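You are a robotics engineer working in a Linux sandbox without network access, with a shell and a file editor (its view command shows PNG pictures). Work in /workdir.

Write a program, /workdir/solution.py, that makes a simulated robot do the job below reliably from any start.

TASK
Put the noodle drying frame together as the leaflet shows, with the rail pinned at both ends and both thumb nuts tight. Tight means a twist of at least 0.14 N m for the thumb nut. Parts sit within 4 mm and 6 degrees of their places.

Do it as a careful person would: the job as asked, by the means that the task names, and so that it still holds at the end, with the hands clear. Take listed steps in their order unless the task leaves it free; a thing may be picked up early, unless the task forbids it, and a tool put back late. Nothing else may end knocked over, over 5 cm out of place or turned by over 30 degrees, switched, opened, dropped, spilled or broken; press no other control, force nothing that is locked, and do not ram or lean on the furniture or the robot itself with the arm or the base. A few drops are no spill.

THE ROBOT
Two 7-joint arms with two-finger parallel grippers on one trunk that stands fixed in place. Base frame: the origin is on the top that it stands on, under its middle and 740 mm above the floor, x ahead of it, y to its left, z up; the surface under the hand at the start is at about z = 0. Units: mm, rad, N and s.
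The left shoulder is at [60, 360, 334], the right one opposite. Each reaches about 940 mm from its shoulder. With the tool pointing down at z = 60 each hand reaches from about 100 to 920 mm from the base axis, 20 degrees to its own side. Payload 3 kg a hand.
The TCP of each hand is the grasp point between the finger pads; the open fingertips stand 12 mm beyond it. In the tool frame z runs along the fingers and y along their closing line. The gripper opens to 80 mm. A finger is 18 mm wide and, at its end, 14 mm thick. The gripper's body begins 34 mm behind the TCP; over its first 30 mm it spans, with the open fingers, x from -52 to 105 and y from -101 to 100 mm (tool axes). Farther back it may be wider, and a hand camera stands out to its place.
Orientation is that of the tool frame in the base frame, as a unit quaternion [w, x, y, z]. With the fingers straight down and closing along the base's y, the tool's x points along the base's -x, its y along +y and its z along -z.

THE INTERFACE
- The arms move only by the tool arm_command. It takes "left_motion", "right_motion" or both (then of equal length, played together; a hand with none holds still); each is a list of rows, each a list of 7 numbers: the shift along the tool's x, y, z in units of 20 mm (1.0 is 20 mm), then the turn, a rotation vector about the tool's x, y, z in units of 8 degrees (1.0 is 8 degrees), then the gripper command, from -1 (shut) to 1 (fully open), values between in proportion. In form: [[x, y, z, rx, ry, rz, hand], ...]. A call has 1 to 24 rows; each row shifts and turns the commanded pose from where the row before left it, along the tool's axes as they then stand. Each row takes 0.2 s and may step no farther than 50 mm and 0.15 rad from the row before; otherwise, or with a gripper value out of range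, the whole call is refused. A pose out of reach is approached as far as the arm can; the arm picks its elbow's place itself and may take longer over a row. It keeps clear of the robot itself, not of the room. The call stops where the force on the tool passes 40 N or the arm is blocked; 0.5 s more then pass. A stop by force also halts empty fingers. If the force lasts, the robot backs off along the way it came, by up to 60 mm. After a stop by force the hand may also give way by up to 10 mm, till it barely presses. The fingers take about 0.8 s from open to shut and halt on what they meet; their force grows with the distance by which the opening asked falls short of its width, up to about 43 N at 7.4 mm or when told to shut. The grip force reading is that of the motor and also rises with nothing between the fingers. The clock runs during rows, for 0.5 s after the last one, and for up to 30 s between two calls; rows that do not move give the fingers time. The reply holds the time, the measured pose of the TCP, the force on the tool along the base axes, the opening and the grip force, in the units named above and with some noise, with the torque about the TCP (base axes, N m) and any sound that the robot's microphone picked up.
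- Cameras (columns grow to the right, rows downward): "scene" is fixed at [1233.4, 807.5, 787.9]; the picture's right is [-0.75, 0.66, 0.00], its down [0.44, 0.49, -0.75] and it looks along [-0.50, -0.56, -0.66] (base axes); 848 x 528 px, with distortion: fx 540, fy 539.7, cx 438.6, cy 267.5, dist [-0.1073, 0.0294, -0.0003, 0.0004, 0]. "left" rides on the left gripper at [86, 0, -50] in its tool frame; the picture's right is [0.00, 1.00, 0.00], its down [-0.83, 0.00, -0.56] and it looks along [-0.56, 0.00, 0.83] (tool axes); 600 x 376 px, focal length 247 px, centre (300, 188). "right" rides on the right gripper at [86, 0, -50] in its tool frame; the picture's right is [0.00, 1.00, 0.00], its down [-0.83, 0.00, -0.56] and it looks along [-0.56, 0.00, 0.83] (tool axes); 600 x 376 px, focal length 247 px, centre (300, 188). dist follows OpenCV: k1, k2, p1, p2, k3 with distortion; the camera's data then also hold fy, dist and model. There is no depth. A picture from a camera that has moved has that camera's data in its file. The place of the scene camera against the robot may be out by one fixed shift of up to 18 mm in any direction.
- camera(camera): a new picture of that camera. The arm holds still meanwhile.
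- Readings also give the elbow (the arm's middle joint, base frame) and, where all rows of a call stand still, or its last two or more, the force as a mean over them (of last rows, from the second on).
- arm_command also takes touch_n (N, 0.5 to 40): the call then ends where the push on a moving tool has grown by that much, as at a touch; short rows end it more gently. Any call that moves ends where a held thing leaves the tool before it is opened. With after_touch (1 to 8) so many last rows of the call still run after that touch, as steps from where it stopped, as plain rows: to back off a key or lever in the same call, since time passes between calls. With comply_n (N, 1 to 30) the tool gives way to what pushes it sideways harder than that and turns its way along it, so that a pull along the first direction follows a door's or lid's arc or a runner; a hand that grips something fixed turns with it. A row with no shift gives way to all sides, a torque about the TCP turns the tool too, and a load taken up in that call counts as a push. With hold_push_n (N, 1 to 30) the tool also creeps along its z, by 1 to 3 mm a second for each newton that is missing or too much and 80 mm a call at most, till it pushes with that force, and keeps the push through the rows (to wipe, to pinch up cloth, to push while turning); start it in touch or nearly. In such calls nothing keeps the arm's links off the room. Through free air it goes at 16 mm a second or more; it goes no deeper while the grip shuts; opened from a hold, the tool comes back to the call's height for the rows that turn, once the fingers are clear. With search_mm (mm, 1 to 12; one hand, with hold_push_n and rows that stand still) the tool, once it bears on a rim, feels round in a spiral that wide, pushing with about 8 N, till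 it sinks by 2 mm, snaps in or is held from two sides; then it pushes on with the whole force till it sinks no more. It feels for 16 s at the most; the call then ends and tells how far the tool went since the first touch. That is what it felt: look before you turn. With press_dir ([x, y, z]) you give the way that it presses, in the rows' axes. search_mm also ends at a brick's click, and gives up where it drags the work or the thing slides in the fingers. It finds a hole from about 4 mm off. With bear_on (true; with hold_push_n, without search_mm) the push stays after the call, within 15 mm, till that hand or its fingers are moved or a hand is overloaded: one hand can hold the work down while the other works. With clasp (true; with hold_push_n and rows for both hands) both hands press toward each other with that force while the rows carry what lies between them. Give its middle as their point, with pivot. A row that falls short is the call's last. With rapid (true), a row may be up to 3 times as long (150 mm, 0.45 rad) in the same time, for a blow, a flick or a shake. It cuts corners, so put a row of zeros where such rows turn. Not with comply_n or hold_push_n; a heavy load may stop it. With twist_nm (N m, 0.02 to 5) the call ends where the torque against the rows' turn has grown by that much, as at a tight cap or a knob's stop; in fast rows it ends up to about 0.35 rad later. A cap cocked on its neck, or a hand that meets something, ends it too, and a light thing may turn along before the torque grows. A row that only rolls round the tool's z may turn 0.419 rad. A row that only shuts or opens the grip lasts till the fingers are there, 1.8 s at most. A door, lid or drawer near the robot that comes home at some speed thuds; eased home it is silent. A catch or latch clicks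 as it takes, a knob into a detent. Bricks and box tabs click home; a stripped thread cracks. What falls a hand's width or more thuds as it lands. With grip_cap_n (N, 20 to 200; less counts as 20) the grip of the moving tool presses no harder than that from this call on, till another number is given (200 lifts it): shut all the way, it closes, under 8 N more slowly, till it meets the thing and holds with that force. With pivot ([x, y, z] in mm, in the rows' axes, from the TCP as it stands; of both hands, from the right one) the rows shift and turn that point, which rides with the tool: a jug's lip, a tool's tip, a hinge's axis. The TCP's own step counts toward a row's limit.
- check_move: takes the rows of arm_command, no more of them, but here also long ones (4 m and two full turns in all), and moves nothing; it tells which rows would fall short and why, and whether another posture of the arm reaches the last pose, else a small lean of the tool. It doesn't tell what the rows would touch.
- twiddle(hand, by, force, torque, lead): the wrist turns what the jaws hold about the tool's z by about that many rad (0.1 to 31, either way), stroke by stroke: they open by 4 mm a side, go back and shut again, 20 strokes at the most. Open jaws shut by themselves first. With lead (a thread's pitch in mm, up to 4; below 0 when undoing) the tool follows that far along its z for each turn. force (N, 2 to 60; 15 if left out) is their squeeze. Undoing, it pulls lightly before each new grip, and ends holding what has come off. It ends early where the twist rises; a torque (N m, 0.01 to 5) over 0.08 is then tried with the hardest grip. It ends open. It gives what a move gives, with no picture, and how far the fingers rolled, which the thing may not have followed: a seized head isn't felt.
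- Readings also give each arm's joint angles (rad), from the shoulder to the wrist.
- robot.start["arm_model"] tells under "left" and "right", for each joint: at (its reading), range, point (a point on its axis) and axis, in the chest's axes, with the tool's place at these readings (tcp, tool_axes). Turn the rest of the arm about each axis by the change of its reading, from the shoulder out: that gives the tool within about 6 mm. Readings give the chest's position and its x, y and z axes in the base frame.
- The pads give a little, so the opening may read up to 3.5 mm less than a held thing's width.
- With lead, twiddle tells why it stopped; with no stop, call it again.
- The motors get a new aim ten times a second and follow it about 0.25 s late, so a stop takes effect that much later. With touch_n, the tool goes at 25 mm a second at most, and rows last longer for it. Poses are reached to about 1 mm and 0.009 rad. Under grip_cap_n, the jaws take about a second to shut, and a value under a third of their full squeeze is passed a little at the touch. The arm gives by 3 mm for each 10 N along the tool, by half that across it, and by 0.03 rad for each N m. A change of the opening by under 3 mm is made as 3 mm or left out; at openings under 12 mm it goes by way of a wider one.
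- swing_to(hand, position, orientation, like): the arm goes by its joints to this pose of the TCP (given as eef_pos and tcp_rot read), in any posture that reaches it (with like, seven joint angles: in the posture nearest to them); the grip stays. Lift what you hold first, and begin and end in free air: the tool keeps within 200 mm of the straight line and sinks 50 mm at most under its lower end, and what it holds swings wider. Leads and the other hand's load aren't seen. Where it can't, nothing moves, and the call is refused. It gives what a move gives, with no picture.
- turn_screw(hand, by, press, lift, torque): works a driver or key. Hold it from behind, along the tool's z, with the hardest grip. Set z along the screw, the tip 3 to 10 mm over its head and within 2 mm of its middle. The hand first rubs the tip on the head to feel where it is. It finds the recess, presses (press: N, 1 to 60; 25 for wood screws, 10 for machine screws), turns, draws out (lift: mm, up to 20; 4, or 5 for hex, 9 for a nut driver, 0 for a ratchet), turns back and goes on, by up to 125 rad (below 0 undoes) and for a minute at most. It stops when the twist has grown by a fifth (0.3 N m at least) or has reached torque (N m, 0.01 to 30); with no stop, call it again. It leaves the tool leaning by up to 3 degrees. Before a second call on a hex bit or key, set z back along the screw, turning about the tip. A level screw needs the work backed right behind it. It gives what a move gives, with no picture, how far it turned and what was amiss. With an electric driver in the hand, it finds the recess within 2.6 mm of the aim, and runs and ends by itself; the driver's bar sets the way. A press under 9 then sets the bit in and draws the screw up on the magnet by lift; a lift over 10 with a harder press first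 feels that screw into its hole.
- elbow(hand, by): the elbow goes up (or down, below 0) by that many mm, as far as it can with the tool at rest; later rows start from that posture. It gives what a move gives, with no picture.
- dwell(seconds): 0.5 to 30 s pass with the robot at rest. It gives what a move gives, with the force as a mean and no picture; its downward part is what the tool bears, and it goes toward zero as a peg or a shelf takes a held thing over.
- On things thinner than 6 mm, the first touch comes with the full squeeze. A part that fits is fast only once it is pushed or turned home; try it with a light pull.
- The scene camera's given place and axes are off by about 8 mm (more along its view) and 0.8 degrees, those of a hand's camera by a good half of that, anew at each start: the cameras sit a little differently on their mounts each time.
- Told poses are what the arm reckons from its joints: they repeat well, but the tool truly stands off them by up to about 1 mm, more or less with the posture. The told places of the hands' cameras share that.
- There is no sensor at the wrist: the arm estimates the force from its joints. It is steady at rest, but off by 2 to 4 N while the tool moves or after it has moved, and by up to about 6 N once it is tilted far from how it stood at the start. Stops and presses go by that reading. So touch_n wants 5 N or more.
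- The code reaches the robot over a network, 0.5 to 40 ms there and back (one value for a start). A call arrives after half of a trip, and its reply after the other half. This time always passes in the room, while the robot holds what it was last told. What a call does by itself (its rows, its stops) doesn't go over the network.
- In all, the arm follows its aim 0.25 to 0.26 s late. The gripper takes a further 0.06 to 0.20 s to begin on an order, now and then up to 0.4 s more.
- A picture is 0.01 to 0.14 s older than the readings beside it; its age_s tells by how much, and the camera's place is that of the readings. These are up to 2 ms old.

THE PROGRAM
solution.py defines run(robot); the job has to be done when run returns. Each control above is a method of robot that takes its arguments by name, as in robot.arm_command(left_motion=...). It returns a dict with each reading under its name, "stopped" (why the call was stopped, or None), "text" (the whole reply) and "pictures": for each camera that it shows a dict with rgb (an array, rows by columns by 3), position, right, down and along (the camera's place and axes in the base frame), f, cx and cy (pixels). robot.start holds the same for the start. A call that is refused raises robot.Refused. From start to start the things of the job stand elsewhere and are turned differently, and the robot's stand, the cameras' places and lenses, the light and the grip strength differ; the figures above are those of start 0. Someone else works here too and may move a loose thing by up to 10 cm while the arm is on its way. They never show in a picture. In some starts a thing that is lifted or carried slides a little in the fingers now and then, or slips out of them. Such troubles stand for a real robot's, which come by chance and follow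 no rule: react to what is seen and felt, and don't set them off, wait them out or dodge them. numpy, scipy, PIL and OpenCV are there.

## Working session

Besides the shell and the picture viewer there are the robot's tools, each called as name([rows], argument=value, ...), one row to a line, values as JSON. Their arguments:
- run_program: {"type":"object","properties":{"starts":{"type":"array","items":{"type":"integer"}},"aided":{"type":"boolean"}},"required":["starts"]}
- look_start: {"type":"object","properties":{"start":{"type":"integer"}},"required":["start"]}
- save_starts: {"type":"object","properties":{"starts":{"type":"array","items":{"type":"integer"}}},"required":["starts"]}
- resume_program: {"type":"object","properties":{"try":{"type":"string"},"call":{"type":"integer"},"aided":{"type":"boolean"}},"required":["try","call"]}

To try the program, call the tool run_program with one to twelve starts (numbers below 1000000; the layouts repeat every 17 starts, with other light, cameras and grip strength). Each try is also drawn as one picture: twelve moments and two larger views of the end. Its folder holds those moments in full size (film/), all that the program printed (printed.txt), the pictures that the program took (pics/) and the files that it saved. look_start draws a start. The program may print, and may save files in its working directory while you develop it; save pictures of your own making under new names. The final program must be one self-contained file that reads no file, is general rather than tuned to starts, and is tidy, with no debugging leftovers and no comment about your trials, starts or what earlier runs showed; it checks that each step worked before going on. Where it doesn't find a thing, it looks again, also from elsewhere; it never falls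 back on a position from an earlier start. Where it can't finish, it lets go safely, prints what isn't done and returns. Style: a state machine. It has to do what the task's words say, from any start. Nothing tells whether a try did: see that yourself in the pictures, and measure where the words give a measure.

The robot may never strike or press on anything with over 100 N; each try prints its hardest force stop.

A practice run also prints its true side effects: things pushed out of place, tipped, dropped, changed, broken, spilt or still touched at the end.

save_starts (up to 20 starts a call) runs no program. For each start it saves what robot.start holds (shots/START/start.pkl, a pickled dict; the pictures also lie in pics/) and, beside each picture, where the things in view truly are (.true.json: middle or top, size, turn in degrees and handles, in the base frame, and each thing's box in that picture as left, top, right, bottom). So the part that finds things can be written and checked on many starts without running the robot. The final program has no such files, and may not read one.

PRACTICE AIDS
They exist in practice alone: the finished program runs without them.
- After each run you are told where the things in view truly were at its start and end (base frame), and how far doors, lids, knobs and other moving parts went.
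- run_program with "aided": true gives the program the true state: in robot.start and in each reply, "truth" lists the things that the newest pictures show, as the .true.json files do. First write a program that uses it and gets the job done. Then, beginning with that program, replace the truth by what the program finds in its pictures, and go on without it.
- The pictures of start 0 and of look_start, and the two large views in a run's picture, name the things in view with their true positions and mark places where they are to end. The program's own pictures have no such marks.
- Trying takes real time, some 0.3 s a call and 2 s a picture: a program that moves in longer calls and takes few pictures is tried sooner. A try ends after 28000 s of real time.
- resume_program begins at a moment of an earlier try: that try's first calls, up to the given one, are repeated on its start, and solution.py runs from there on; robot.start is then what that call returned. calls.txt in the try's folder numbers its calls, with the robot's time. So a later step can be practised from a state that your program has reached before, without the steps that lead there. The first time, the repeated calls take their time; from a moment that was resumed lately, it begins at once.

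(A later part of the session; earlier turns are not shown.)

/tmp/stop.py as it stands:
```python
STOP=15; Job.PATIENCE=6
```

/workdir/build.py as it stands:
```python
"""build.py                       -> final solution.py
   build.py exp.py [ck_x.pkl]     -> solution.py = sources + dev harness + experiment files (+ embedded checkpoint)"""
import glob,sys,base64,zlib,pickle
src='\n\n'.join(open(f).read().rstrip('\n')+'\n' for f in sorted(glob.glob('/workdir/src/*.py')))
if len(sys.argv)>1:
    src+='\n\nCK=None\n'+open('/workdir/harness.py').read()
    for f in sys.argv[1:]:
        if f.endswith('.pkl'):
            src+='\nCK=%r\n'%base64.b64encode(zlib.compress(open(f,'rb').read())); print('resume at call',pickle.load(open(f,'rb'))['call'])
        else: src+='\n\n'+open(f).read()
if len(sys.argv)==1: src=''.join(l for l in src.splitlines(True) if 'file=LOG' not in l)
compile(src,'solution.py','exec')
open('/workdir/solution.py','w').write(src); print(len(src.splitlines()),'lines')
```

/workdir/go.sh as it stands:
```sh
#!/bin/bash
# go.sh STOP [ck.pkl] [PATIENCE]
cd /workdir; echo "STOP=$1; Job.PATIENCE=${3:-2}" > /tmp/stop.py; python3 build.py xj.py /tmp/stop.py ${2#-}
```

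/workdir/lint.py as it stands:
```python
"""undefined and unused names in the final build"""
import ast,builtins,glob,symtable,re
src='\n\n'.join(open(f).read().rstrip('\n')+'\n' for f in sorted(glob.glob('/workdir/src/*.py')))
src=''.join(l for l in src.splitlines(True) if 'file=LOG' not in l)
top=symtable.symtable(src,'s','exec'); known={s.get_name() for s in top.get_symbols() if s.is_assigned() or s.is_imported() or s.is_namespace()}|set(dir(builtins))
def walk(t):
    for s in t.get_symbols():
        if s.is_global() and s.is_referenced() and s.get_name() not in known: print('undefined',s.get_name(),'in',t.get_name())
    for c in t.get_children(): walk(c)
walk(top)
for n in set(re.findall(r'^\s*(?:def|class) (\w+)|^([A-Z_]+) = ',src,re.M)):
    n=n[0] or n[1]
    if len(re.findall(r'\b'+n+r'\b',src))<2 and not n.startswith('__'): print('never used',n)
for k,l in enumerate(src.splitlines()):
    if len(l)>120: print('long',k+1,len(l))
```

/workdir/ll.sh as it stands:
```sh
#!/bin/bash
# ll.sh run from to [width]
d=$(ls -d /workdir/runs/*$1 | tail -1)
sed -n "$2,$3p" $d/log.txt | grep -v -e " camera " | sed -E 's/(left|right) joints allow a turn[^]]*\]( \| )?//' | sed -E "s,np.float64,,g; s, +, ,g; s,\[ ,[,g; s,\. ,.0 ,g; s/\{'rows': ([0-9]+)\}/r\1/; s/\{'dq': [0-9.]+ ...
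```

```bash
cd /workdir && grep -n "LOCATE" runs/032*/log.txt | cut -c1-330; for s in 28 33; do n=$(grep -n LOCATE runs/032_start$s/log.txt | tail -1 | cut -d: -f1); ./ll.sh 032_start$s $((n-14)) $((n+4)) 220 | grep -v SWING; done
```

```text
runs/032_start28/log.txt:1162:LOCATE [647.17  82.09   0.94   0.01  -0.01  93.91] [(np.float64(0.65), [646.91, 81.67, 94.07]), (np.float64(0.65), [646.91, 81.67, 94.07]), (np.float64(0.7), [646.96, 81.67, 94.12]), (np.float64(0.38), [640.99, 164.62, 94.17]), (np.float64(0.7), [646.99, 81.66, 94.12]), (np.float64(0.43), [652.53, -
runs/032_start33/log.txt:1097:LOCATE [597.89 170.41   0.62  -0.02   0.01  76.66] [(np.float64(0.55), [598.01, 169.57, 77.07]), (np.float64(0.59), [597.2, 170.03, 77.49]), (np.float64(0.62), [597.05, 170.15, 77.43]), (np.float64(0.36), [616.18, 254.88, 77.44]), (np.float64(0.59), [597.19, 170.0, 77.44]), (np.float64(0.32), [733.0
STATE inspect
#627 t=1273.5 swing r [718.0 -20.7 299.9] F[0.6 0.1 -4.2] gap 79.7  
#628 t=1274.8 swing r [674.9 -89.7 356.1] F[2.8 -0.6 -2.5] gap 79.7  
 = v177r
#630 t=1276.5 swing r [636.1 -34.3 311.6] F[0.2 -2.1 -2.8] gap 79.7  
#631 t=1278.2 swing r [614.8 11.5 290.6] F[-0.6 -2.2 0.6] gap 79.7  
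#632 t=1279.8 swing r [609.5 62.5 295.4] F[-2.1 -2.2 -2.1] gap 79.7  
#633 t=1281.5 swing r [607.0 126.8 325.7] F[-1.6 -2.1 -1.6] gap 79.7  
#634 t=1283.1 swing r [596.8 198.9 380.9] F[0.2 -2.0 -1.7] gap 79.7  
 = v178r
 = v179s
LOCATE [647.17 82.09 0.94 0.01 -0.01 93.91] [((0.65) [646.91 81.67 94.07]) ((0.65) [646.91 81.67 94.07]) ((0.7) [646.96 81.67 94.12]) ((0.38) [640.99 164.62 94.17]) ((0.7) [646.99 81.66 94.12]) ((0.43) [652.53 -2.12 93.9
 fit plank 0.96/101 upright 0.90/59,0.92/80 rail 0.89/133 arm 0.82/257,0.82/249 rod 0.87/293,0.98/266,0.93/290,0.97/298,0.95/296,0.97/273 pin 0.72/11 nut 0.87/34,0.92/19
 inspect rod [-1.29 -0.09 1.27 -0.0 0.35 -0.0 ] 0.87 255 [0.97 1.0 ]
 inspect rod [0.97 0.13 1.16 0.0 0.29 -0.02] 0.93 271 [0.98 1.0 ]
 inspect rod [1.87 0.18 1.25 -0.0 0.11 -0.08] 0.98 262 [0.95 1.0 ]
CHECKPOINT 15 call 581 cpu 145.7
STATE inspect
#582 t=1113.0 swing r [569.4 114.8 305.1] F[-0.6 0.6 1.2] gap 79.6  
#583 t=1114.2 swing r [612.9 43.2 368.5] F[-0.2 0.5 0.8] gap 79.6  
 = v171r
#585 t=1116.2 swing r [605.8 77.9 342.0] F[0.0 -1.2 1.1] gap 79.6  
#586 t=1118.0 swing r [598.0 123.1 335.9] F[0.0 -0.4 0.7] gap 79.6  
#587 t=1119.8 swing r [580.4 182.5 347.3] F[-1.1 -0.9 0.6] gap 79.6  
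#588 t=1121.7 swing r [543.2 252.5 374.7] F[0.7 0.0 0.2] gap 79.6  
 = v172r
 = v173s
LOCATE [597.89 170.41 0.62 -0.02 0.01 76.66] [((0.55) [598.01 169.57 77.07]) ((0.59) [597.2 170.03 77.49]) ((0.62) [597.05 170.15 77.43]) ((0.36) [616.18 254.88 77.44]) ((0.59) [597.19 170.0 77.44]) ((0.32) [733.03 255.4
SHIFTED upright [-115.78 0.02 28.42 -0.44 0.08 -0.27] [-115.89 0.01 28.19 -0.07 0.08 -0.29] 2428 2460
 fit plank 0.98/129 upright 0.93/45,0.95/38 rail 0.95/98 arm 0.85/205,0.83/284 rod 0.96/310,0.91/304,0.94/266,0.94/327,0.89/332,0.92/293 pin 0.74/7 nut 0.96/25,0.77/30
 inspect rod [-0.24 1.44 0.0 0.0 0.06 0.07] 0.89 296 [0.99 1.0 ]
 inspect rod [2.33 0.91 0.1 0.0 0.03 0.01] 0.94 308 [0.99 1.0 ]
```

```bash
cd /workdir && ./go.sh 15 - 6 && python3 lint.py
```

```text
2725 lines
```

run_program(starts=[30,47,36,37,38,42,46,44,45,41,34,26], aided=true)

```text
start 30: the program ran to its end; ended at 889 s after 492 calls; force stops 0; side effects: none; picture: runs/033_start30/film.png
truly, at the start (base frame, mm): frame plank middle [636.0, 103.0, 14.0], turned 81.0 degrees; frame upright middle [772.0, 321.0, 8.0], turned 11.0 degrees; notched arm middle [612.0, 532.0, 11.0], turned -92.0 degrees; locking pin middle [757.0, 119.0, 24.0], turned -170.0 degrees; frame upright middle [716.0, 415.0, 8.0], turned -5.0 degrees; notched arm middle [735.0, 643.0, 11.0], turned -64.0 degrees; locking pin middle [752.0, 237.0, 24.0], turned -6.0 degrees; frame rail middle [800.0, 100.0, 10.0], turned 90.0 degrees; drying rod middle [681.0, -325.0, 16.0], turned 172.0 degrees; drying rod middle [687.0, -286.0, 16.0], turned 172.0 degrees; drying rod middle [693.0, -242.0, 16.0], turned 172.0 degrees; drying rod middle [699.0, -201.0, 16.0], turned 172.0 degrees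; drying rod middle [705.0, -159.0, 16.0], turned 172.0 degrees; drying rod middle [711.0, -118.0, 16.0], turned 172.0 degrees; thumb nut middle [854.0, -29.0, 8.0], turned -12.0 degrees; thumb nut middle [893.0, 72.0, 8.0], turned 74.0 degrees
truly, at the end (base frame, mm): frame plank middle [636.0, 101.0, 14.0], turned 81.0 degrees; frame upright middle [618.0, -12.0, 118.0], turned -98.0 degrees; notched arm middle [655.0, 215.0, 209.0], turned -99.0 degrees; locking pin middle [615.0, -29.0, 101.0], turned 19.0 degrees; frame upright middle [655.0, 215.0, 118.0], turned -99.0 degrees; notched arm middle [618.0, -12.0, 209.0], turned -98.0 degrees; locking pin middle [659.0, 236.0, 101.0], turned 3.0 degrees; frame rail middle [637.0, 103.0, 97.0], turned 81.0 degrees; drying rod middle [681.0, -325.0, 16.0], turned 172.0 degrees; drying rod middle [687.0, -286.0, 16.0], turned 172.0 degrees; drying rod middle [693.0, -242.0, 16.0], turned 172.0 degrees; drying rod middle [699.0, -201.0, 16.0], turned 172.0 degrees; drying rod middle [705.0, -159.0, 16.0], turned 172.0 degrees; drying rod middle [711.0, -118.0, 16.0], turned 172.0 degrees; thumb nut middle [618.0, -12.0, 228.0], turned -110.0 degrees; thumb nut middle [893.0, 72.0, 8.0], turned 74.0 degrees
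Trouble: no nut can be taken to its place.
Trouble: no nut can be taken to its place.
Trouble: no nut can be taken to its place.
Trouble: no nut can be taken to its place.
Trouble: no nut can be taken to its place.
Trouble: no nut can be taken to its place.
Trouble: no nut can be taken to its place.
Trouble: no nut can be taken to its place.
Trouble: no nut can be taken to its place.
Not done: nut, rod, rod, rod, rod, rod, rod

start 47: the program ran to its end; ended at 828 s after 454 calls; force stops 0; side effects: none; picture: runs/033_start47/film.png
truly, at the start (base frame, mm): frame plank middle [636.0, 103.0, 14.0], turned 81.0 degrees; frame upright middle [772.0, 321.0, 8.0], turned 11.0 degrees; notched arm middle [612.0, 532.0, 11.0], turned -92.0 degrees; locking pin middle [757.0, 119.0, 24.0], turned -170.0 degrees; frame upright middle [716.0, 415.0, 8.0], turned -5.0 degrees; notched arm middle [735.0, 643.0, 11.0], turned -64.0 degrees; locking pin middle [752.0, 237.0, 24.0], turned -6.0 degrees; frame rail middle [800.0, 100.0, 10.0], turned 90.0 degrees; drying rod middle [681.0, -325.0, 16.0], turned 172.0 degrees; drying rod middle [687.0, -286.0, 16.0], turned 172.0 degrees; drying rod middle [693.0, -242.0, 16.0], turned 172.0 degrees; drying rod middle [699.0, -201.0, 16.0], turned 172.0 degrees; drying rod middle [705.0, -159.0, 16.0], turned 172.0 degrees; drying rod middle [711.0, -118.0, 16.0], turned 172.0 degrees; thumb nut middle [854.0, -29.0, 8.0], turned -12.0 degrees; thumb nut middle [893.0, 72.0, 8.0], turned 74.0 degrees
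truly, at the end (base frame, mm): frame plank middle [636.0, 102.0, 14.0], turned 81.0 degrees; frame upright middle [618.0, -12.0, 118.0], turned -101.0 degrees; notched arm middle [618.0, -11.0, 209.0], turned -101.0 degrees; locking pin middle [615.0, -32.0, 101.0], turned 22.0 degrees; frame upright middle [655.0, 216.0, 118.0], turned -99.0 degrees; notched arm middle [655.0, 216.0, 209.0], turned -99.0 degrees; frame rail middle [636.0, 99.0, 97.0], turned 81.0 degrees; drying rod middle [681.0, -325.0, 16.0], turned 172.0 degrees; drying rod middle [687.0, -286.0, 16.0], turned 172.0 degrees; drying rod middle [693.0, -242.0, 16.0], turned 172.0 degrees; drying rod middle [699.0, -201.0, 16.0], turned 172.0 degrees; drying rod middle [705.0, -159.0, 16.0], turned 172.0 degrees; drying rod middle [711.0, -118.0, 16.0], turned 172.0 degrees; thumb nut middle [618.0, -12.0, 228.0], turned -98.0 degrees; thumb nut middle [893.0, 72.0, 8.0], turned 74.0 degrees
Trouble: no nut can be taken to its place.
Trouble: no nut can be taken to its place.
Trouble: no nut can be taken to its place.
Trouble: no nut can be taken to its place.
Trouble: no nut can be taken to its place.
Trouble: no nut can be taken to its place.
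Trouble: no nut can be taken to its place.
Not done: nut, rod, rod, rod, rod, rod, rod

start 36: the program ran to its end; ended at 1174 s after 592 calls; force stops 0; side effects: none; picture: runs/033_start36/film.png
truly, at the start (base frame, mm): frame plank middle [645.0, 156.0, 14.0], turned 82.0 degrees; frame upright middle [691.0, 377.0, 8.0], turned 0.0 degrees; notched arm middle [739.0, 521.0, 11.0], turned -87.0 degrees; locking pin middle [817.0, 202.0, 26.0], turned 90.0 degrees; frame upright middle [690.0, 448.0, 8.0], turned 3.0 degrees; notched arm middle [617.0, 631.0, 11.0], turned 87.0 degrees; locking pin middle [850.0, 311.0, 24.0], turned 171.0 degrees; frame rail middle [762.0, 149.0, 10.0], turned 87.0 degrees; drying rod middle [691.0, -308.0, 16.0], turned 175.0 degrees; drying rod middle [694.0, -268.0, 16.0], turned 175.0 degrees; drying rod middle [699.0, -224.0, 16.0], turned 175.0 degrees; drying rod middle [703.0, -183.0, 16.0], turned 175.0 degrees; drying rod middle [707.0, -141.0, 16.0], turned 175.0 degrees; drying rod middle [711.0, -99.0, 16.0], turned 175.0 degrees; thumb nut middle [747.0, -43.0, 8.0], turned -110.0 degrees; thumb nut middle [833.0, 67.0, 8.0], turned -143.0 degrees
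truly, at the end (base frame, mm): frame plank middle [647.0, 155.0, 14.0], turned 82.0 degrees; frame upright middle [631.0, 41.0, 118.0], turned -99.0 degrees; notched arm middle [631.0, 41.0, 209.0], turned -99.0 degrees; locking pin middle [629.0, 24.0, 101.0], turned -97.0 degrees; frame upright middle [662.0, 269.0, 118.0], turned -99.0 degrees; notched arm middle [662.0, 269.0, 209.0], turned 81.0 degrees; locking pin middle [665.0, 289.0, 101.0], turned 148.0 degrees; frame rail middle [647.0, 156.0, 97.0], turned 82.0 degrees; drying rod middle [678.0, 149.0, 217.0], turned 82.0 degrees; drying rod middle [585.0, 163.0, 217.0], turned -98.0 degrees; drying rod middle [708.0, 148.0, 217.0], turned -98.0 degrees; drying rod middle [615.0, 160.0, 217.0], turned -98.0 degrees; drying rod middle [737.0, 141.0, 217.0], turned -98.0 degrees; drying rod middle [555.0, 166.0, 217.0], turned 82.0 degrees; thumb nut middle [631.0, 41.0, 228.0], turned -74.0 degrees; thumb nut middle [662.0, 269.0, 228.0], turned -32.0 degrees
The frame is together.

start 37: the program ran to its end; ended at 1164 s after 594 calls; force stops 0; side effects: none; picture: runs/033_start37/film.png
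truly, at the start (base frame, mm): frame plank middle [563.0, 115.0, 14.0], turned -94.0 degrees; frame upright middle [735.0, 324.0, 8.0], turned 4.0 degrees; notched arm middle [648.0, 491.0, 11.0], turned 81.0 degrees; locking pin middle [811.0, 72.0, 24.0], turned -95.0 degrees; frame upright middle [705.0, 407.0, 8.0], turned -1.0 degrees; notched arm middle [736.0, 644.0, 11.0], turned -25.0 degrees; locking pin middle [807.0, 256.0, 24.0], turned 110.0 degrees; frame rail middle [729.0, 111.0, 10.0], turned -94.0 degrees; drying rod middle [635.0, -354.0, 16.0], turned 167.0 degrees; drying rod middle [643.0, -315.0, 16.0], turned 167.0 degrees; drying rod middle [653.0, -272.0, 16.0], turned 167.0 degrees; drying rod middle [662.0, -231.0, 16.0], turned 167.0 degrees; drying rod middle [671.0, -190.0, 16.0], turned 167.0 degrees; drying rod middle [681.0, -149.0, 16.0], turned 167.0 degrees; thumb nut middle [814.0, -42.0, 8.0], turned 158.0 degrees; thumb nut middle [830.0, 15.0, 8.0], turned -40.0 degrees
truly, at the end (base frame, mm): frame plank middle [564.0, 115.0, 14.0], turned -94.0 degrees; frame upright middle [555.0, 0.0, 118.0], turned -96.0 degrees; notched arm middle [555.0, 0.0, 209.0], turned 85.0 degrees; locking pin middle [573.0, 250.0, 101.0], turned -128.0 degrees; frame upright middle [573.0, 230.0, 118.0], turned -96.0 degrees; notched arm middle [573.0, 230.0, 209.0], turned -95.0 degrees; locking pin middle [553.0, -17.0, 101.0], turned -88.0 degrees; frame rail middle [564.0, 117.0, 97.0], turned -94.0 degrees; drying rod middle [532.0, 117.0, 217.0], turned -94.0 degrees; drying rod middle [596.0, 113.0, 217.0], turned -94.0 degrees; drying rod middle [502.0, 120.0, 217.0], turned 86.0 degrees; drying rod middle [626.0, 111.0, 217.0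], turned -94.0 degrees; drying rod middle [656.0, 109.0, 217.0], turned -94.0 degrees; drying rod middle [472.0, 121.0, 217.0], turned -94.0 degrees; thumb nut middle [573.0, 230.0, 228.0], turned -178.0 degrees; thumb nut middle [555.0, 0.0, 228.0], turned -117.0 degrees
Trouble: something has been moved.
The frame is together.

start 38: the program ran to its end; ended at 531 s after 286 calls; force stops 0; side effects: none; picture: runs/033_start38/film.png
truly, at the start (base frame, mm): frame plank middle [385.0, -127.0, 14.0], turned -84.0 degrees; frame upright middle [439.0, 116.0, 8.0], turned 13.0 degrees; notched arm middle [420.0, 272.0, 11.0], turned 90.0 degrees; locking pin middle [519.0, 45.0, 24.0], turned -21.0 degrees; frame upright middle [447.0, 207.0, 8.0], turned 6.0 degrees; notched arm middle [288.0, 415.0, 11.0], turned 105.0 degrees; locking pin middle [598.0, 114.0, 24.0], turned -104.0 degrees; frame rail middle [502.0, -160.0, 10.0], turned 90.0 degrees; drying rod middle [425.0, -568.0, 16.0], turned -179.0 degrees; drying rod middle [424.0, -529.0, 16.0], turned -179.0 degrees; drying rod middle [423.0, -485.0, 16.0], turned -179.0 degrees; drying rod middle [422.0, -443.0, 16.0], turned -179.0 degrees; drying rod middle [421.0, -401.0, 16.0], turned -179.0 degrees; drying rod middle [420.0, -359.0, 16.0], turned -179.0 degrees; thumb nut middle [583.0, -216.0, 8.0], turned 2.0 degrees; thumb nut middle [584.0, -148.0, 8.0], turned -72.0 degrees
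truly, at the end (base frame, mm): frame plank middle [386.0, -125.0, 14.0], turned -85.0 degrees; frame upright middle [475.0, 373.0, 8.0], turned 0.0 degrees; notched arm middle [420.0, 272.0, 11.0], turned 90.0 degrees; locking pin middle [519.0, 45.0, 24.0], turned -21.0 degrees; frame upright middle [376.0, -11.0, 118.0], turned -84.0 degrees; notched arm middle [480.0, 520.0, 11.0], turned 90.0 degrees; locking pin middle [598.0, 114.0, 24.0], turned -104.0 degrees; frame rail middle [156.0, -597.0, 10.0], turned -45.0 degrees; drying rod middle [425.0, -568.0, 16.0], turned -179.0 degrees; drying rod middle [424.0, -529.0, 16.0], turned -179.0 degrees; drying rod middle [423.0, -485.0, 16.0], turned -179.0 degrees; drying rod middle [422.0, -443.0, 16.0], turned -179.0 degrees; drying rod middle [421.0, -401.0, 16.0], turned -179.0 degrees; drying rod middle [420.0, -359.0, 16.0], turned -179.0 degrees; thumb nut middle [409.0, -669.0, 8.0], turned -62.0 degrees; thumb nut middle [480.0, -633.0, 8.0], turned -132.0 degrees
Trouble: no upright can be taken to its place.
Trouble: no upright can be taken to its place.
Trouble: no upright can be taken to its place.
Trouble: no upright can be taken to its place.
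Trouble: no upright can be taken to its place.
Trouble: no upright can be taken to its place.
Trouble: no upright can be taken to its place.
Not done: upright, rail, pin, pin, arm, arm, nut, nut, rod, rod, rod, rod, rod, rod

start 42: the program ran to its end; ended at 1149 s after 634 calls; force stops 0; side effects: none; picture: runs/033_start42/film.png
truly, at the start (base frame, mm): frame plank middle [623.0, 222.0, 14.0], turned 98.0 degrees; frame upright middle [690.0, 470.0, 8.0], turned 3.0 degrees; notched arm middle [649.0, 626.0, 11.0], turned 88.0 degrees; locking pin middle [832.0, 237.0, 24.0], turned 133.0 degrees; frame upright middle [711.0, 539.0, 8.0], turned 3.0 degrees; notched arm middle [619.0, 743.0, 11.0], turned -86.0 degrees; locking pin middle [858.0, 438.0, 24.0], turned 147.0 degrees; frame rail middle [745.0, 251.0, 10.0], turned 92.0 degrees; drying rod middle [714.0, -210.0, 16.0], turned -167.0 degrees; drying rod middle [705.0, -171.0, 16.0], turned -167.0 degrees; drying rod middle [696.0, -128.0, 16.0], turned -167.0 degrees; drying rod middle [686.0, -87.0, 16.0], turned -167.0 degrees; drying rod middle [677.0, -46.0, 16.0], turned -167.0 degrees; drying rod middle [668.0, -5.0, 16.0], turned -167.0 degrees; thumb nut middle [820.0, 77.0, 8.0], turned -46.0 degrees; thumb nut middle [860.0, 169.0, 8.0], turned -103.0 degrees
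truly, at the end (base frame, mm): frame plank middle [625.0, 217.0, 14.0], turned 98.0 degrees; frame upright middle [610.0, 331.0, 118.0], turned -81.0 degrees; notched arm middle [610.0, 331.0, 209.0], turned 99.0 degrees; locking pin middle [642.0, 82.0, 101.0], turned -55.0 degrees; frame upright middle [641.0, 103.0, 118.0], turned -84.0 degrees; notched arm middle [641.0, 103.0, 209.0], turned -84.0 degrees; locking pin middle [608.0, 348.0, 101.0], turned 126.0 degrees; frame rail middle [625.0, 214.0, 97.0], turned 98.0 degrees; drying rod middle [534.0, 202.0, 217.0], turned -82.0 degrees; drying rod middle [564.0, 207.0, 217.0], turned -82.0 degrees; drying rod middle [657.0, 222.0, 217.0], turned -82.0 degrees; drying rod middle [716.0, 228.0, 217.0], turned -82.0 degrees; drying rod middle [687.0, 224.0, 217.0], turned 98.0 degrees; drying rod middle [594.0, 211.0, 217.0], turned -82.0 degrees; thumb nut middle [641.0, 103.0, 228.0], turned 8.0 degrees; thumb nut middle [610.0, 331.0, 228.0], turned 151.0 degrees
The frame is together.

start 46: the program ran to its end; ended at 1266 s after 653 calls; force stops 0; side effects: none; picture: runs/033_start46/film.png
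truly, at the start (base frame, mm): frame plank middle [573.0, 166.0, 14.0], turned -102.0 degrees; frame upright middle [693.0, 375.0, 8.0], turned 9.0 degrees; notched arm middle [702.0, 519.0, 11.0], turned 88.0 degrees; locking pin middle [777.0, 228.0, 24.0], turned -174.0 degrees; frame upright middle [690.0, 448.0, 8.0], turned 3.0 degrees; notched arm middle [701.0, 713.0, 11.0], turned 139.0 degrees; locking pin middle [856.0, 272.0, 26.0], turned -103.0 degrees; frame rail middle [712.0, 152.0, 10.0], turned 98.0 degrees; drying rod middle [711.0, -284.0, 16.0], turned -161.0 degrees; drying rod middle [698.0, -247.0, 16.0], turned -161.0 degrees; drying rod middle [683.0, -205.0, 16.0], turned -161.0 degrees; drying rod middle [670.0, -165.0, 16.0], turned -161.0 degrees; drying rod middle [656.0, -125.0, 16.0], turned -161.0 degrees; drying rod middle [643.0, -86.0, 16.0], turned -161.0 degrees; thumb nut middle [825.0, 0.0, 8.0], turned -94.0 degrees; thumb nut middle [778.0, 141.0, 8.0], turned -17.0 degrees
truly, at the end (base frame, mm): frame plank middle [574.0, 166.0, 14.0], turned -102.0 degrees; frame upright middle [598.0, 278.0, 118.0], turned -103.0 degrees; notched arm middle [598.0, 279.0, 209.0], turned 76.0 degrees; locking pin middle [546.0, 36.0, 101.0], turned -21.0 degrees; frame upright middle [549.0, 54.0, 118.0], turned -103.0 degrees; notched arm middle [549.0, 53.0, 209.0], turned 76.0 degrees; frame rail middle [574.0, 167.0, 97.0], turned 78.0 degrees; drying rod middle [634.0, 153.0, 217.0], turned -102.0 degrees; drying rod middle [605.0, 160.0, 217.0], turned -102.0 degrees; drying rod middle [543.0, 174.0, 217.0], turned -102.0 degrees; drying rod middle [514.0, 180.0, 217.0], turned -102.0 degrees; drying rod middle [484.0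, 186.0, 217.0], turned -102.0 degrees; drying rod middle [663.0, 145.0, 217.0], turned -102.0 degrees; thumb nut middle [549.0, 53.0, 228.0], turned 148.0 degrees; thumb nut middle [598.0, 278.0, 228.0], turned -1.0 degrees
Trouble: the upright has slipped out of the fingers.
Trouble: the rail cannot be brought to its place as it is held.
Trouble: the rail cannot be brought to its place as it is held.
The frame is together.

start 44: the program ran to its end; ended at 1328 s after 665 calls; force stops 0; side effects: none; picture: runs/033_start44/film.png
truly, at the start (base frame, mm): frame plank middle [640.0, 273.0, 14.0], turned 93.0 degrees; frame upright middle [658.0, 476.0, 8.0], turned -2.0 degrees; notched arm middle [725.0, 629.0, 11.0], turned 98.0 degrees; locking pin middle [834.0, 208.0, 24.0], turned 168.0 degrees; frame upright middle [698.0, 556.0, 8.0], turned 6.0 degrees; notched arm middle [680.0, 787.0, 11.0], turned -85.0 degrees; locking pin middle [871.0, 313.0, 24.0], turned -140.0 degrees; frame rail middle [741.0, 250.0, 10.0], turned 87.0 degrees; drying rod middle [668.0, -209.0, 16.0], turned -163.0 degrees; drying rod middle [657.0, -171.0, 16.0], turned -163.0 degrees; drying rod middle [643.0, -129.0, 16.0], turned -163.0 degrees; drying rod middle [631.0, -89.0, 16.0], turned -163.0 degrees; drying rod middle [618.0, -49.0, 16.0], turned -163.0 degrees; drying rod middle [606.0, -9.0, 16.0], turned -163.0 degrees; thumb nut middle [834.0, 107.0, 8.0], turned 89.0 degrees; thumb nut middle [808.0, 156.0, 8.0], turned -57.0 degrees
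truly, at the end (base frame, mm): frame plank middle [642.0, 273.0, 14.0], turned 93.0 degrees; frame upright middle [647.0, 158.0, 118.0], turned -89.0 degrees; notched arm middle [637.0, 388.0, 209.0], turned 92.0 degrees; locking pin middle [648.0, 138.0, 101.0], turned -7.0 degrees; frame upright middle [637.0, 388.0, 118.0], turned -89.0 degrees; notched arm middle [647.0, 158.0, 209.0], turned -89.0 degrees; locking pin middle [637.0, 406.0, 101.0], turned -151.0 degrees; frame rail middle [642.0, 271.0, 97.0], turned 93.0 degrees; drying rod middle [550.0, 268.0, 217.0], turned 93.0 degrees; drying rod middle [610.0, 272.0, 217.0], turned -88.0 degrees; drying rod middle [580.0, 270.0, 217.0], turned 93.0 degrees; drying rod middle [674.0, 275.0, 217.0], turned -87.0 degrees; drying rod middle [734.0, 278.0, 217.0], turned -87.0 degrees; drying rod middle [704.0, 277.0, 217.0], turned -87.0 degrees; thumb nut middle [637.0, 388.0, 228.0], turned 180.0 degrees; thumb nut middle [647.0, 158.0, 228.0], turned -56.0 degrees
Trouble: something has been moved.
Trouble: the fingers missed the rail.
The frame is together.

start 45: the program ran to its end; ended at 1301 s after 647 calls; force stops 0; side effects: none; picture: runs/033_start45/film.png
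truly, at the start (base frame, mm): frame plank middle [647.0, 83.0, 14.0], turned -86.0 degrees; frame upright middle [642.0, 308.0, 8.0], turned 0.0 degrees; notched arm middle [753.0, 458.0, 11.0], turned -89.0 degrees; locking pin middle [849.0, 233.0, 26.0], turned 106.0 degrees; frame upright middle [757.0, 394.0, 8.0], turned 3.0 degrees; notched arm middle [669.0, 616.0, 11.0], turned 43.0 degrees; locking pin middle [787.0, 290.0, 24.0], turned -64.0 degrees; frame rail middle [750.0, 100.0, 10.0], turned 90.0 degrees; drying rod middle [718.0, -365.0, 16.0], turned -168.0 degrees; drying rod middle [709.0, -326.0, 16.0], turned -168.0 degrees; drying rod middle [700.0, -283.0, 16.0], turned -168.0 degrees; drying rod middle [691.0, -242.0, 16.0], turned -168.0 degrees; drying rod middle [682.0, -201.0, 16.0], turned -168.0 degrees; drying rod middle [673.0, -160.0, 16.0], turned -168.0 degrees; thumb nut middle [840.0, -12.0, 8.0], turned 130.0 degrees; thumb nut middle [792.0, 96.0, 8.0], turned 104.0 degrees
truly, at the end (base frame, mm): frame plank middle [647.0, 83.0, 14.0], turned -86.0 degrees; frame upright middle [639.0, 197.0, 118.0], turned 95.0 degrees; notched arm middle [639.0, 198.0, 209.0], turned -85.0 degrees; locking pin middle [657.0, -50.0, 101.0], turned 50.0 degrees; frame upright middle [655.0, -32.0, 118.0], turned 93.0 degrees; notched arm middle [656.0, -32.0, 209.0], turned -87.0 degrees; locking pin middle [638.0, 217.0, 101.0], turned -94.0 degrees; frame rail middle [648.0, 83.0, 97.0], turned 94.0 degrees; drying rod middle [680.0, 84.0, 217.0], turned -86.0 degrees; drying rod middle [616.0, 80.0, 217.0], turned -86.0 degrees; drying rod middle [739.0, 88.0, 217.0], turned 94.0 degrees; drying rod middle [710.0, 87.0, 217.0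], turned 94.0 degrees; drying rod middle [586.0, 78.0, 217.0], turned -86.0 degrees; drying rod middle [556.0, 76.0, 217.0], turned 94.0 degrees; thumb nut middle [655.0, -32.0, 228.0], turned -123.0 degrees; thumb nut middle [639.0, 197.0, 228.0], turned 127.0 degrees
Trouble: something has been moved.
The frame is together.

start 41: the program ran to its end; ended at 1253 s after 638 calls; force stops 0; side effects: none; picture: runs/033_start41/film.png
truly, at the start (base frame, mm): frame plank middle [642.0, 236.0, 14.0], turned 95.0 degrees; frame upright middle [706.0, 456.0, 8.0], turned 8.0 degrees; notched arm middle [563.0, 627.0, 11.0], turned -87.0 degrees; locking pin middle [834.0, 284.0, 26.0], turned 88.0 degrees; frame upright middle [663.0, 536.0, 8.0], turned -1.0 degrees; notched arm middle [743.0, 758.0, 11.0], turned -51.0 degrees; locking pin middle [850.0, 431.0, 24.0], turned -169.0 degrees; frame rail middle [743.0, 231.0, 10.0], turned 89.0 degrees; drying rod middle [660.0, -216.0, 16.0], turned 164.0 degrees; drying rod middle [671.0, -178.0, 16.0], turned 164.0 degrees; drying rod middle [684.0, -136.0, 16.0], turned 164.0 degrees; drying rod middle [696.0, -95.0, 16.0], turned 164.0 degrees; drying rod middle [708.0, -55.0, 16.0], turned 164.0 degrees; drying rod middle [720.0, -15.0, 16.0], turned 164.0 degrees; thumb nut middle [790.0, 115.0, 8.0], turned 39.0 degrees; thumb nut middle [833.0, 179.0, 8.0], turned -165.0 degrees
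truly, at the end (base frame, mm): frame plank middle [643.0, 237.0, 14.0], turned 95.0 degrees; frame upright middle [653.0, 122.0, 118.0], turned -87.0 degrees; notched arm middle [634.0, 351.0, 209.0], turned -87.0 degrees; locking pin middle [654.0, 103.0, 101.0], turned -101.0 degrees; frame upright middle [634.0, 351.0, 118.0], turned -87.0 degrees; notched arm middle [653.0, 122.0, 209.0], turned -87.0 degrees; locking pin middle [631.0, 370.0, 101.0], turned 166.0 degrees; frame rail middle [643.0, 236.0, 97.0], turned 95.0 degrees; drying rod middle [551.0, 229.0, 217.0], turned 95.0 degrees; drying rod middle [581.0, 231.0, 217.0], turned 95.0 degrees; drying rod middle [611.0, 236.0, 217.0], turned -85.0 degrees; drying rod middle [734.0, 247.0, 217.0], turned -85.0 degrees; drying rod middle [705.0, 243.0, 217.0], turned -85.0 degrees; drying rod middle [675.0, 240.0, 217.0], turned 95.0 degrees; thumb nut middle [634.0, 351.0, 228.0], turned 57.0 degrees; thumb nut middle [653.0, 122.0, 228.0], turned -163.0 degrees
Trouble: something has been moved.
The frame is together.

start 34: the program ran to its end; ended at 596 s after 329 calls; force stops 0; side effects: none; picture: runs/033_start34/film.png
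truly, at the start (base frame, mm): frame plank middle [641.0, 121.0, 14.0], turned 84.0 degrees; frame upright middle [718.0, 329.0, 8.0], turned 1.0 degrees; notched arm middle [669.0, 643.0, 11.0], turned 90.0 degrees; locking pin middle [787.0, 139.0, 9.0], turned -140.0 degrees; frame upright middle [710.0, 417.0, 8.0], turned 14.0 degrees; notched arm middle [657.0, 548.0, 11.0], turned 70.0 degrees; locking pin middle [833.0, 271.0, 24.0], turned -141.0 degrees; frame rail middle [750.0, 127.0, 10.0], turned 87.0 degrees; drying rod middle [611.0, -346.0, 16.0], turned 167.0 degrees; drying rod middle [620.0, -307.0, 16.0], turned 167.0 degrees; drying rod middle [631.0, -264.0, 16.0], turned 167.0 degrees; drying rod middle [640.0, -223.0, 16.0], turned 167.0 degrees; drying rod middle [650.0, -182.0, 16.0], turned 167.0 degrees; drying rod middle [659.0, -141.0, 16.0], turned 167.0 degrees; thumb nut middle [870.0, 23.0, 8.0], turned 16.0 degrees; thumb nut middle [838.0, 87.0, 8.0], turned 0.0 degrees
truly, at the end (base frame, mm): frame plank middle [642.0, 122.0, 14.0], turned 84.0 degrees; frame upright middle [631.0, 7.0, 118.0], turned -96.0 degrees; notched arm middle [669.0, 643.0, 11.0], turned 90.0 degrees; locking pin middle [478.0, 155.0, 9.0], turned 135.0 degrees; frame upright middle [654.0, 236.0, 118.0], turned -95.0 degrees; notched arm middle [657.0, 548.0, 11.0], turned 70.0 degrees; locking pin middle [833.0, 271.0, 24.0], turned -141.0 degrees; frame rail middle [517.0, -417.0, 10.0], turned 180.0 degrees; drying rod middle [611.0, -346.0, 16.0], turned 167.0 degrees; drying rod middle [620.0, -307.0, 16.0], turned 167.0 degrees; drying rod middle [631.0, -264.0, 16.0], turned 167.0 degrees; drying rod middle [640.0, -223.0, 16.0], turned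 167.0 degrees; drying rod middle [650.0, -182.0, 16.0], turned 167.0 degrees; drying rod middle [659.0, -141.0, 16.0], turned 167.0 degrees; thumb nut middle [517.0, 374.0, 8.0], turned 164.0 degrees; thumb nut middle [516.0, 482.0, 8.0], turned 150.0 degrees
Trouble: something has been moved.
Trouble: something has been moved.
Trouble: something has been moved.
Trouble: something has been moved.
Trouble: something has been moved.
Trouble: something has been moved.
Trouble: something has been moved.
Not done: rail, pin, pin, arm, arm, nut, nut, rod, rod, rod, rod, rod, rod

start 26: the program ran to its end; ended at 1282 s after 649 calls; force stops 0; side effects: none; picture: runs/033_start26/film.png
truly, at the start (base frame, mm): frame plank middle [660.0, 153.0, 14.0], turned -88.0 degrees; frame upright middle [730.0, 363.0, 8.0], turned 9.0 degrees; notched arm middle [638.0, 688.0, 11.0], turned -97.0 degrees; locking pin middle [829.0, 216.0, 26.0], turned 88.0 degrees; frame upright middle [722.0, 441.0, 8.0], turned 6.0 degrees; notched arm middle [722.0, 567.0, 11.0], turned -82.0 degrees; locking pin middle [793.0, 221.0, 24.0], turned -88.0 degrees; frame rail middle [750.0, 150.0, 10.0], turned 90.0 degrees; drying rod middle [711.0, -301.0, 16.0], turned -172.0 degrees; drying rod middle [705.0, -262.0, 16.0], turned -172.0 degrees; drying rod middle [698.0, -218.0, 16.0], turned -172.0 degrees; drying rod middle [692.0, -176.0, 16.0], turned -172.0 degrees; drying rod middle [686.0, -135.0, 16.0], turned -172.0 degrees; drying rod middle [680.0, -93.0, 16.0], turned -172.0 degrees; thumb nut middle [838.0, 78.0, 8.0], turned 150.0 degrees; thumb nut middle [791.0, 160.0, 8.0], turned 80.0 degrees
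truly, at the end (base frame, mm): frame plank middle [662.0, 153.0, 14.0], turned -88.0 degrees; frame upright middle [666.0, 38.0, 118.0], turned -90.0 degrees; notched arm middle [666.0, 38.0, 209.0], turned -89.0 degrees; locking pin middle [666.0, 20.0, 101.0], turned 13.0 degrees; frame upright middle [659.0, 268.0, 118.0], turned -89.0 degrees; notched arm middle [659.0, 268.0, 209.0], turned -89.0 degrees; locking pin middle [659.0, 288.0, 101.0], turned -86.0 degrees; frame rail middle [662.0, 154.0, 97.0], turned 92.0 degrees; drying rod middle [601.0, 153.0, 217.0], turned -88.0 degrees; drying rod middle [631.0, 154.0, 217.0], turned -88.0 degrees; drying rod middle [694.0, 155.0, 217.0], turned -88.0 degrees; drying rod middle [570.0, 152.0, 217.0], turned -88.0 degrees; drying rod middle [724.0, 156.0, 217.0], turned -88.0 degrees; drying rod middle [754.0, 157.0, 217.0], turned -88.0 degrees; thumb nut middle [659.0, 268.0, 228.0], turned -60.0 degrees; thumb nut middle [666.0, 38.0, 228.0], turned 126.0 degrees
The frame is together.
```

```bash
cd /workdir; grep -h JUDGE runs/033*/log.txt | cut -c1-160; for s in 30 47 38 34; do echo == $s; grep -n "PLAN\|FETCH\|TROUBLE\|GONE\|SEEK\|SURVEY" runs/033_start$s/log.txt | cut -c1-220 | head -34; done
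```

```text
JUDGE upright 1.5 1.1 | rail 1.1 | pin 2.1 1.2 | arm 1.4 0.9 | nut 1.4 0.9 | rod 2.2 2.4 2.3 0.9 0.9 0.8 t 1282.3
JUDGE upright 1.7 1.1 | rail 2.3 | pin 2.4 3.4 | arm 1.6 1.0 | nut 1.6 230.4 | rod 287.1 290.4 296.6 319.2 333.4 349.7 t 889.0
JUDGE upright 1.3 1.5 | rail 560.2 | pin 242.3 193.9 | arm 577.1 368.4 | nut 442.8 293.0 | rod 331.8 328.8 328.6 337.1 345.1 355.5 t 595.5
JUDGE upright 1.0 1.5 | rail 1.1 | pin 1.9 1.5 | arm 0.9 1.4 | nut 0.9 1.4 | rod 1.6 1.7 1.7 0.7 0.9 2.0 t 1173.4
JUDGE upright 1.3 1.3 | rail 2.1 | pin 1.5 2.4 | arm 1.2 1.2 | nut 1.2 1.2 | rod 0.5 0.7 0.3 0.3 0.4 0.5 t 1163.4
JUDGE upright 1.6 230.4 | rail 532.3 | pin 168.1 335.9 | arm 346.9 550.0 | nut 669.4 457.7 | rod 327.4 319.0 313.2 310.5 313.7 319.7 t 530.7
JUDGE upright 0.8 2.0 | rail 1.1 | pin 1.0 0.8 | arm 0.6 1.9 | nut 0.6 1.9 | rod 2.1 0.7 0.3 1.8 0.7 0.4 t 1253.2
JUDGE upright 1.0 1.5 | rail 3.0 | pin 2.9 2.4 | arm 0.9 1.4 | nut 0.9 1.4 | rod 1.8 1.7 0.7 1.7 1.4 2.2 t 1148.9
JUDGE upright 1.5 1.5 | rail 2.1 | pin 1.6 2.2 | arm 1.4 1.4 | nut 1.4 1.4 | rod 0.3 0.8 0.4 0.7 0.3 0.3 t 1328.3
JUDGE upright 1.8 0.9 | rail 1.1 | pin 0.7 1.1 | arm 0.7 1.2 | nut 1.7 0.7 | rod 1.0 1.1 1.2 1.6 1.2 1.4 t 1301.0
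JUDGE upright 1.6 1.8 | rail 1.1 | pin 1.4 1.2 | arm 0.5 1.0 | nut 1.5 1.0 | rod 0.9 1.3 1.4 0.7 0.7 2.1 t 1266.1
JUDGE upright 0.8 1.1 | rail 3.0 | pin 1.7 2.6 | arm 1.6 1.0 | nut 0.6 231.4 | rod 287.8 291.1 297.4 319.9 334.1 350.4 t 828.2
== 30
62:SURVEY 10 plank 0.99/1651 block 0.92/382 upright 0.98/763,0.96/768 rail 0.98/1058 arm 0.97/237,0.95/175 rod 0.91/774,0.99/224,0.88/668,0.96/380,0.90/496,0.99/239 pin 0.94/201,0.95/211 nut 0.98/94,0.99/93 17
65:FETCH nut inf False
66:FETCH nut inf True
67:PLAN nut right 2.98 [854.17 -28.91  -0.  ] [  -2.82   -1.03   18.99 -163.66  -28.86  -51.6 ] [ 624. -418.    0.] cpu 58.3
104:FETCH nut inf False
105:PLAN upright left 0.5 [861.43 334.38   7.98] [  -8.87   -0.     55.   -147.45   -0.01 -103.23] False cpu 96.5
156:PLAN upright left 0.21 [804.6  402.77   8.  ] [  -8.85   -0.     55.   -147.45   -0.02 -103.23] False cpu 98.1
199:PLAN rail right 3.15 [799.9  100.55   9.95] [-140.     -0.      6.89    0.    159.99    0.01] False cpu 99.6
462:PLAN pin left 3.41 [756.58 118.99  29.  ] [   3.25    8.93   18.48   76.18 -108.79   37.15] False cpu 119.0
513:PLAN pin left 0.41 [751.54 237.18  29.  ] [  1.48   8.37  17.79  81.33 -96.92  46.96] False cpu 122.6
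569:PLAN arm left 0.12 [611.7  533.01   0.02] [  -0.     -0.     15.   -127.28 -127.28   -0.  ] False cpu 126.1
616:PLAN arm left 0.08 [734.71 644.31  -0.  ] [ -0.     0.    15.   127.28 127.28  -0.  ] False cpu 128.1
658:PLAN nut right 0.1 [ 624. -418.    0.] [   0.      0.     16.    127.28 -127.28   -0.  ] False cpu 137.4
746:TROUBLE no nut can be taken to its place
770:TROUBLE no nut can be taken to its place
822:TROUBLE no nut can be taken to its place
846:TROUBLE no nut can be taken to its place
868:TROUBLE no nut can be taken to its place
890:TROUBLE no nut can be taken to its place
912:TROUBLE no nut can be taken to its place
934:TROUBLE no nut can be taken to its place
956:TROUBLE no nut can be taken to its place
== 47
62:SURVEY 10 plank 0.97/1749 block 0.91/471 upright 0.97/675,0.95/655 rail 0.95/1159 arm 0.94/163,0.97/266 rod 0.87/768,0.86/598,0.95/428,0.97/296,0.85/535,0.97/268 pin 0.91/224,0.85/177 nut 0.96/113,0.98/111 17
65:FETCH nut inf True
66:PLAN nut right 2.37 [854.33 -29.48   0.  ] [ -3.     0.    18.99 171.67   0.    54.13] [ 624. -418.    0.] cpu 44.0
101:FETCH nut inf False
102:PLAN upright left 0.54 [861.44 334.     8.03] [  -8.82   -0.     55.   -147.44   -0.01 -103.24] False cpu 81.2
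152:PLAN upright left 0.2 [804.83 402.31   8.03] [  -8.82   -0.     55.   -147.44   -0.02 -103.23] False cpu 83.0
194:PLAN rail right 3.15 [799.91  99.91   9.94] [-140.     -0.      6.91    0.    160.      0.03] False cpu 84.3
455:PLAN pin left 3.01 [756.64 118.49  29.  ] [   3.25    8.93   18.48   76.18 -108.79   37.16] False cpu 100.9
507:PLAN pin left 0.4 [751.62 236.91  29.  ] [  1.48   8.37  17.79  81.33 -96.92  46.96] False cpu 104.0
562:PLAN arm left 0.18 [611.95 532.7    0.02] [   0.     -0.     15.   -127.28 -127.28   -0.  ] False cpu 107.9
610:PLAN arm left 0.05 [734.86 644.03  -0.01] [   0.     -0.     15.   -127.28 -127.28   -0.  ] False cpu 109.9
652:PLAN nut right 0.11 [ 624. -418.    0.] [  0.     0.    16.   169.14 -61.56   0.  ] False cpu 118.9
748:TROUBLE no nut can be taken to its place
772:TROUBLE no nut can be taken to its place
794:TROUBLE no nut can be taken to its place
816:TROUBLE no nut can be taken to its place
838:TROUBLE no nut can be taken to its place
860:TROUBLE no nut can be taken to its place
882:TROUBLE no nut can be taken to its place
== 38
77:SURVEY 10 plank 0.97/1924 block 0.95/582 upright 0.97/703,0.97/538 rail 0.95/1117 arm 0.99/201,0.98/304 rod 0.91/490,0.87/561,0.96/442,0.80/764,0.97/409,0.95/395 pin 0.84/176,0.85/59 nut 0.93/158,0.96/147 17
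80:FETCH nut 1.022490739901288 True
81:PLAN nut right 0.59 [ 583.74 -216.01    0.  ] [ -0.    -0.    16.   -31.26 177.27   0.  ] [ 408. -670.    0.] cpu 44.1
115:FETCH nut 0.8377570109458046 True
116:PLAN nut right 0.53 [ 584.57 -147.92    0.01] [ -0.    -0.    16.   -61.56 169.14   0.  ] [ 480. -634.    0.] cpu 65.3
147:FETCH arm 3.8918950045542715 False
148:PLAN arm left 2.59 [287.04 416.04   0.01] [   0.    -47.     17.35 -116.4  -116.4   -20.52] [480. 518.   0.] cpu 86.7
180:FETCH rail 3.6749651543628596 False
181:PLAN rail right 4.64 [ 501.97 -159.7     9.97] [  60.     -0.      6.89    0.   -160.01   -0.01] [ 156. -598.   10.] cpu 111.2
217:PLAN upright right 1.91 [536.81 211.71   8.07] [  -8.35   -0.     55.   -142.8    -0.01 -109.58] False cpu 129.4
262:PLAN upright left 1.15 [528.6  131.33   8.06] [ -8.8   -0.    55.    -0.01 110.     0.01] [565. 374.   8.] cpu 133.7
295:TROUBLE no upright can be taken to its place
324:TROUBLE no upright can be taken to its place
354:TROUBLE no upright can be taken to its place
382:TROUBLE no upright can be taken to its place
402:TROUBLE no upright can be taken to its place
422:TROUBLE no upright can be taken to its place
442:TROUBLE no upright can be taken to its place
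== 34
71:SURVEY 10 plank 0.97/1719 block 0.91/531 upright 0.96/862,0.96/730 rail 0.97/1179 arm 0.95/196,0.95/245 rod 0.92/645,0.91/498,0.95/313,0.92/388,0.96/284,0.96/273 pin 0.90/81,0.82/191 nut 0.99/125,0.95/121 17
74:FETCH nut inf True
75:PLAN nut left 2.08 [837.87  87.75   0.  ] [ -0.     0.    17.92 163.09 -59.36  21.47] [516. 482.   0.] cpu 37.3
106:FETCH nut inf True
107:PLAN nut left 3.82 [869.99  23.3    0.  ] [ -2.82   1.03  18.99 163.66 -28.86  51.6 ] [516. 374.   0.] cpu 59.6
139:FETCH pin inf False
140:FETCH rail inf False
141:PLAN rail right 2.99 [749.67 126.76   9.99] [-120.     -0.      6.87    0.    160.      0.02] [ 516. -418.   10.] cpu 82.6
179:GONE rail [ 516.78 -417.02    9.99   -0.      0.     -0.37]
195:SEEK 516.7787886634425 -417.0243144568457 [('nut', [516.0, 374.0, 0.0, 0.0, 0.0, 0.0], 0.95), ('rail', [515.85, -415.93, 10.02, 0.0, -0.0, -0.25], 0.76)] []
196:FETCH pin inf False
197:PLAN pin left 6.04 [783.74 143.37   8.99] [  -6.     -0.     15.   -127.28   -0.   -127.28] [480. 158.   9.] cpu 113.2
230:PLAN upright left 0.28 [807.32 326.51   8.02] [  -8.84   -0.     55.   -147.44   -0.02 -103.24] False cpu 131.1
273:PLAN upright left 0.2 [797.66 434.37   8.02] [  -8.83   -0.     55.   -147.44   -0.02 -103.24] False cpu 132.7
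315:PLAN rail right 0.43 [ 515.85 -415.93   10.02] [140.     0.     7.18 175.73  -0.   -38.96] False cpu 134.1
330:GONE rod [ 620.44 -304.19   16.02    0.01   -0.    166.69]
331:GONE rail [ 518.56 -416.22    9.41   -0.      0.01   -0.32]
332:TROUBLE something has been moved
365:SEEK 518.5599187633176 -416.2150091621442 [('rail', [516.32, -415.51, 9.99, -0.0, -0.0, -0.27], 0.77), ('rod', [620.51, -304.35, 15.99, -0.0, 0.0, 166.96], 0.78)] []
366:PLAN rail right 0.36 [ 516.32 -415.51    9.99] [ 140.     -0.      7.19 -175.73   -0.     38.96] False cpu 151.8
377:GONE rail [ 517.52 -417.24    9.33    0.      0.02   -0.34]
378:TROUBLE something has been moved
412:SEEK 517.5184559738378 -417.24441159239154 [('rod', [620.51, -304.35, 15.99, -0.0, 0.0, 166.96], 0.78), ('rail', [516.03, -415.77, 10.01, -0.0, -0.0, -0.29], 0.77)] []
413:PLAN rail right 0.37 [ 516.03 -415.77   10.01] [ 140.     -0.      7.18 -175.73   -0.     38.96] False cpu 161.1
424:GONE rail [ 516.09 -416.93    9.61    0.      0.     -0.39]
425:TROUBLE something has been moved
461:SEEK 516.0893166930061 -416.9347561868606 [('rod', [620.51, -304.35, 15.99, -0.0, 0.0, 166.96], 0.78), ('rail', [516.16, -415.61, 10.01, -0.0, -0.0, -0.28], 0.77)] []
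462:PLAN rail right 0.38 [ 516.16 -415.61   10.01] [ 140.     -0.      7.18 -175.73   -0.     38.96] False cpu 170.7
473:GONE rail [ 515.93 -416.63    9.21    0.      0.02   -0.31]
474:TROUBLE something has been moved
510:SEEK 515.9287090517864 -416.6315076438716 [('rod', [620.51, -304.35, 15.99, -0.0, 0.0, 166.96], 0.78), ('rail', [517.66, -415.25, 14.49, -176.28, 0.51, 0.38], 0.73)] []
511:PLAN rail right 0.41 [ 517.66 -415.25   14.49] [139.97  -0.47  -7.16  -3.66 -24.73   0.8 ] False cpu 183.7
522:GONE rail [ 520.16 -416.28   12.61 -176.28    0.63    0.47]
523:TROUBLE something has been moved
```

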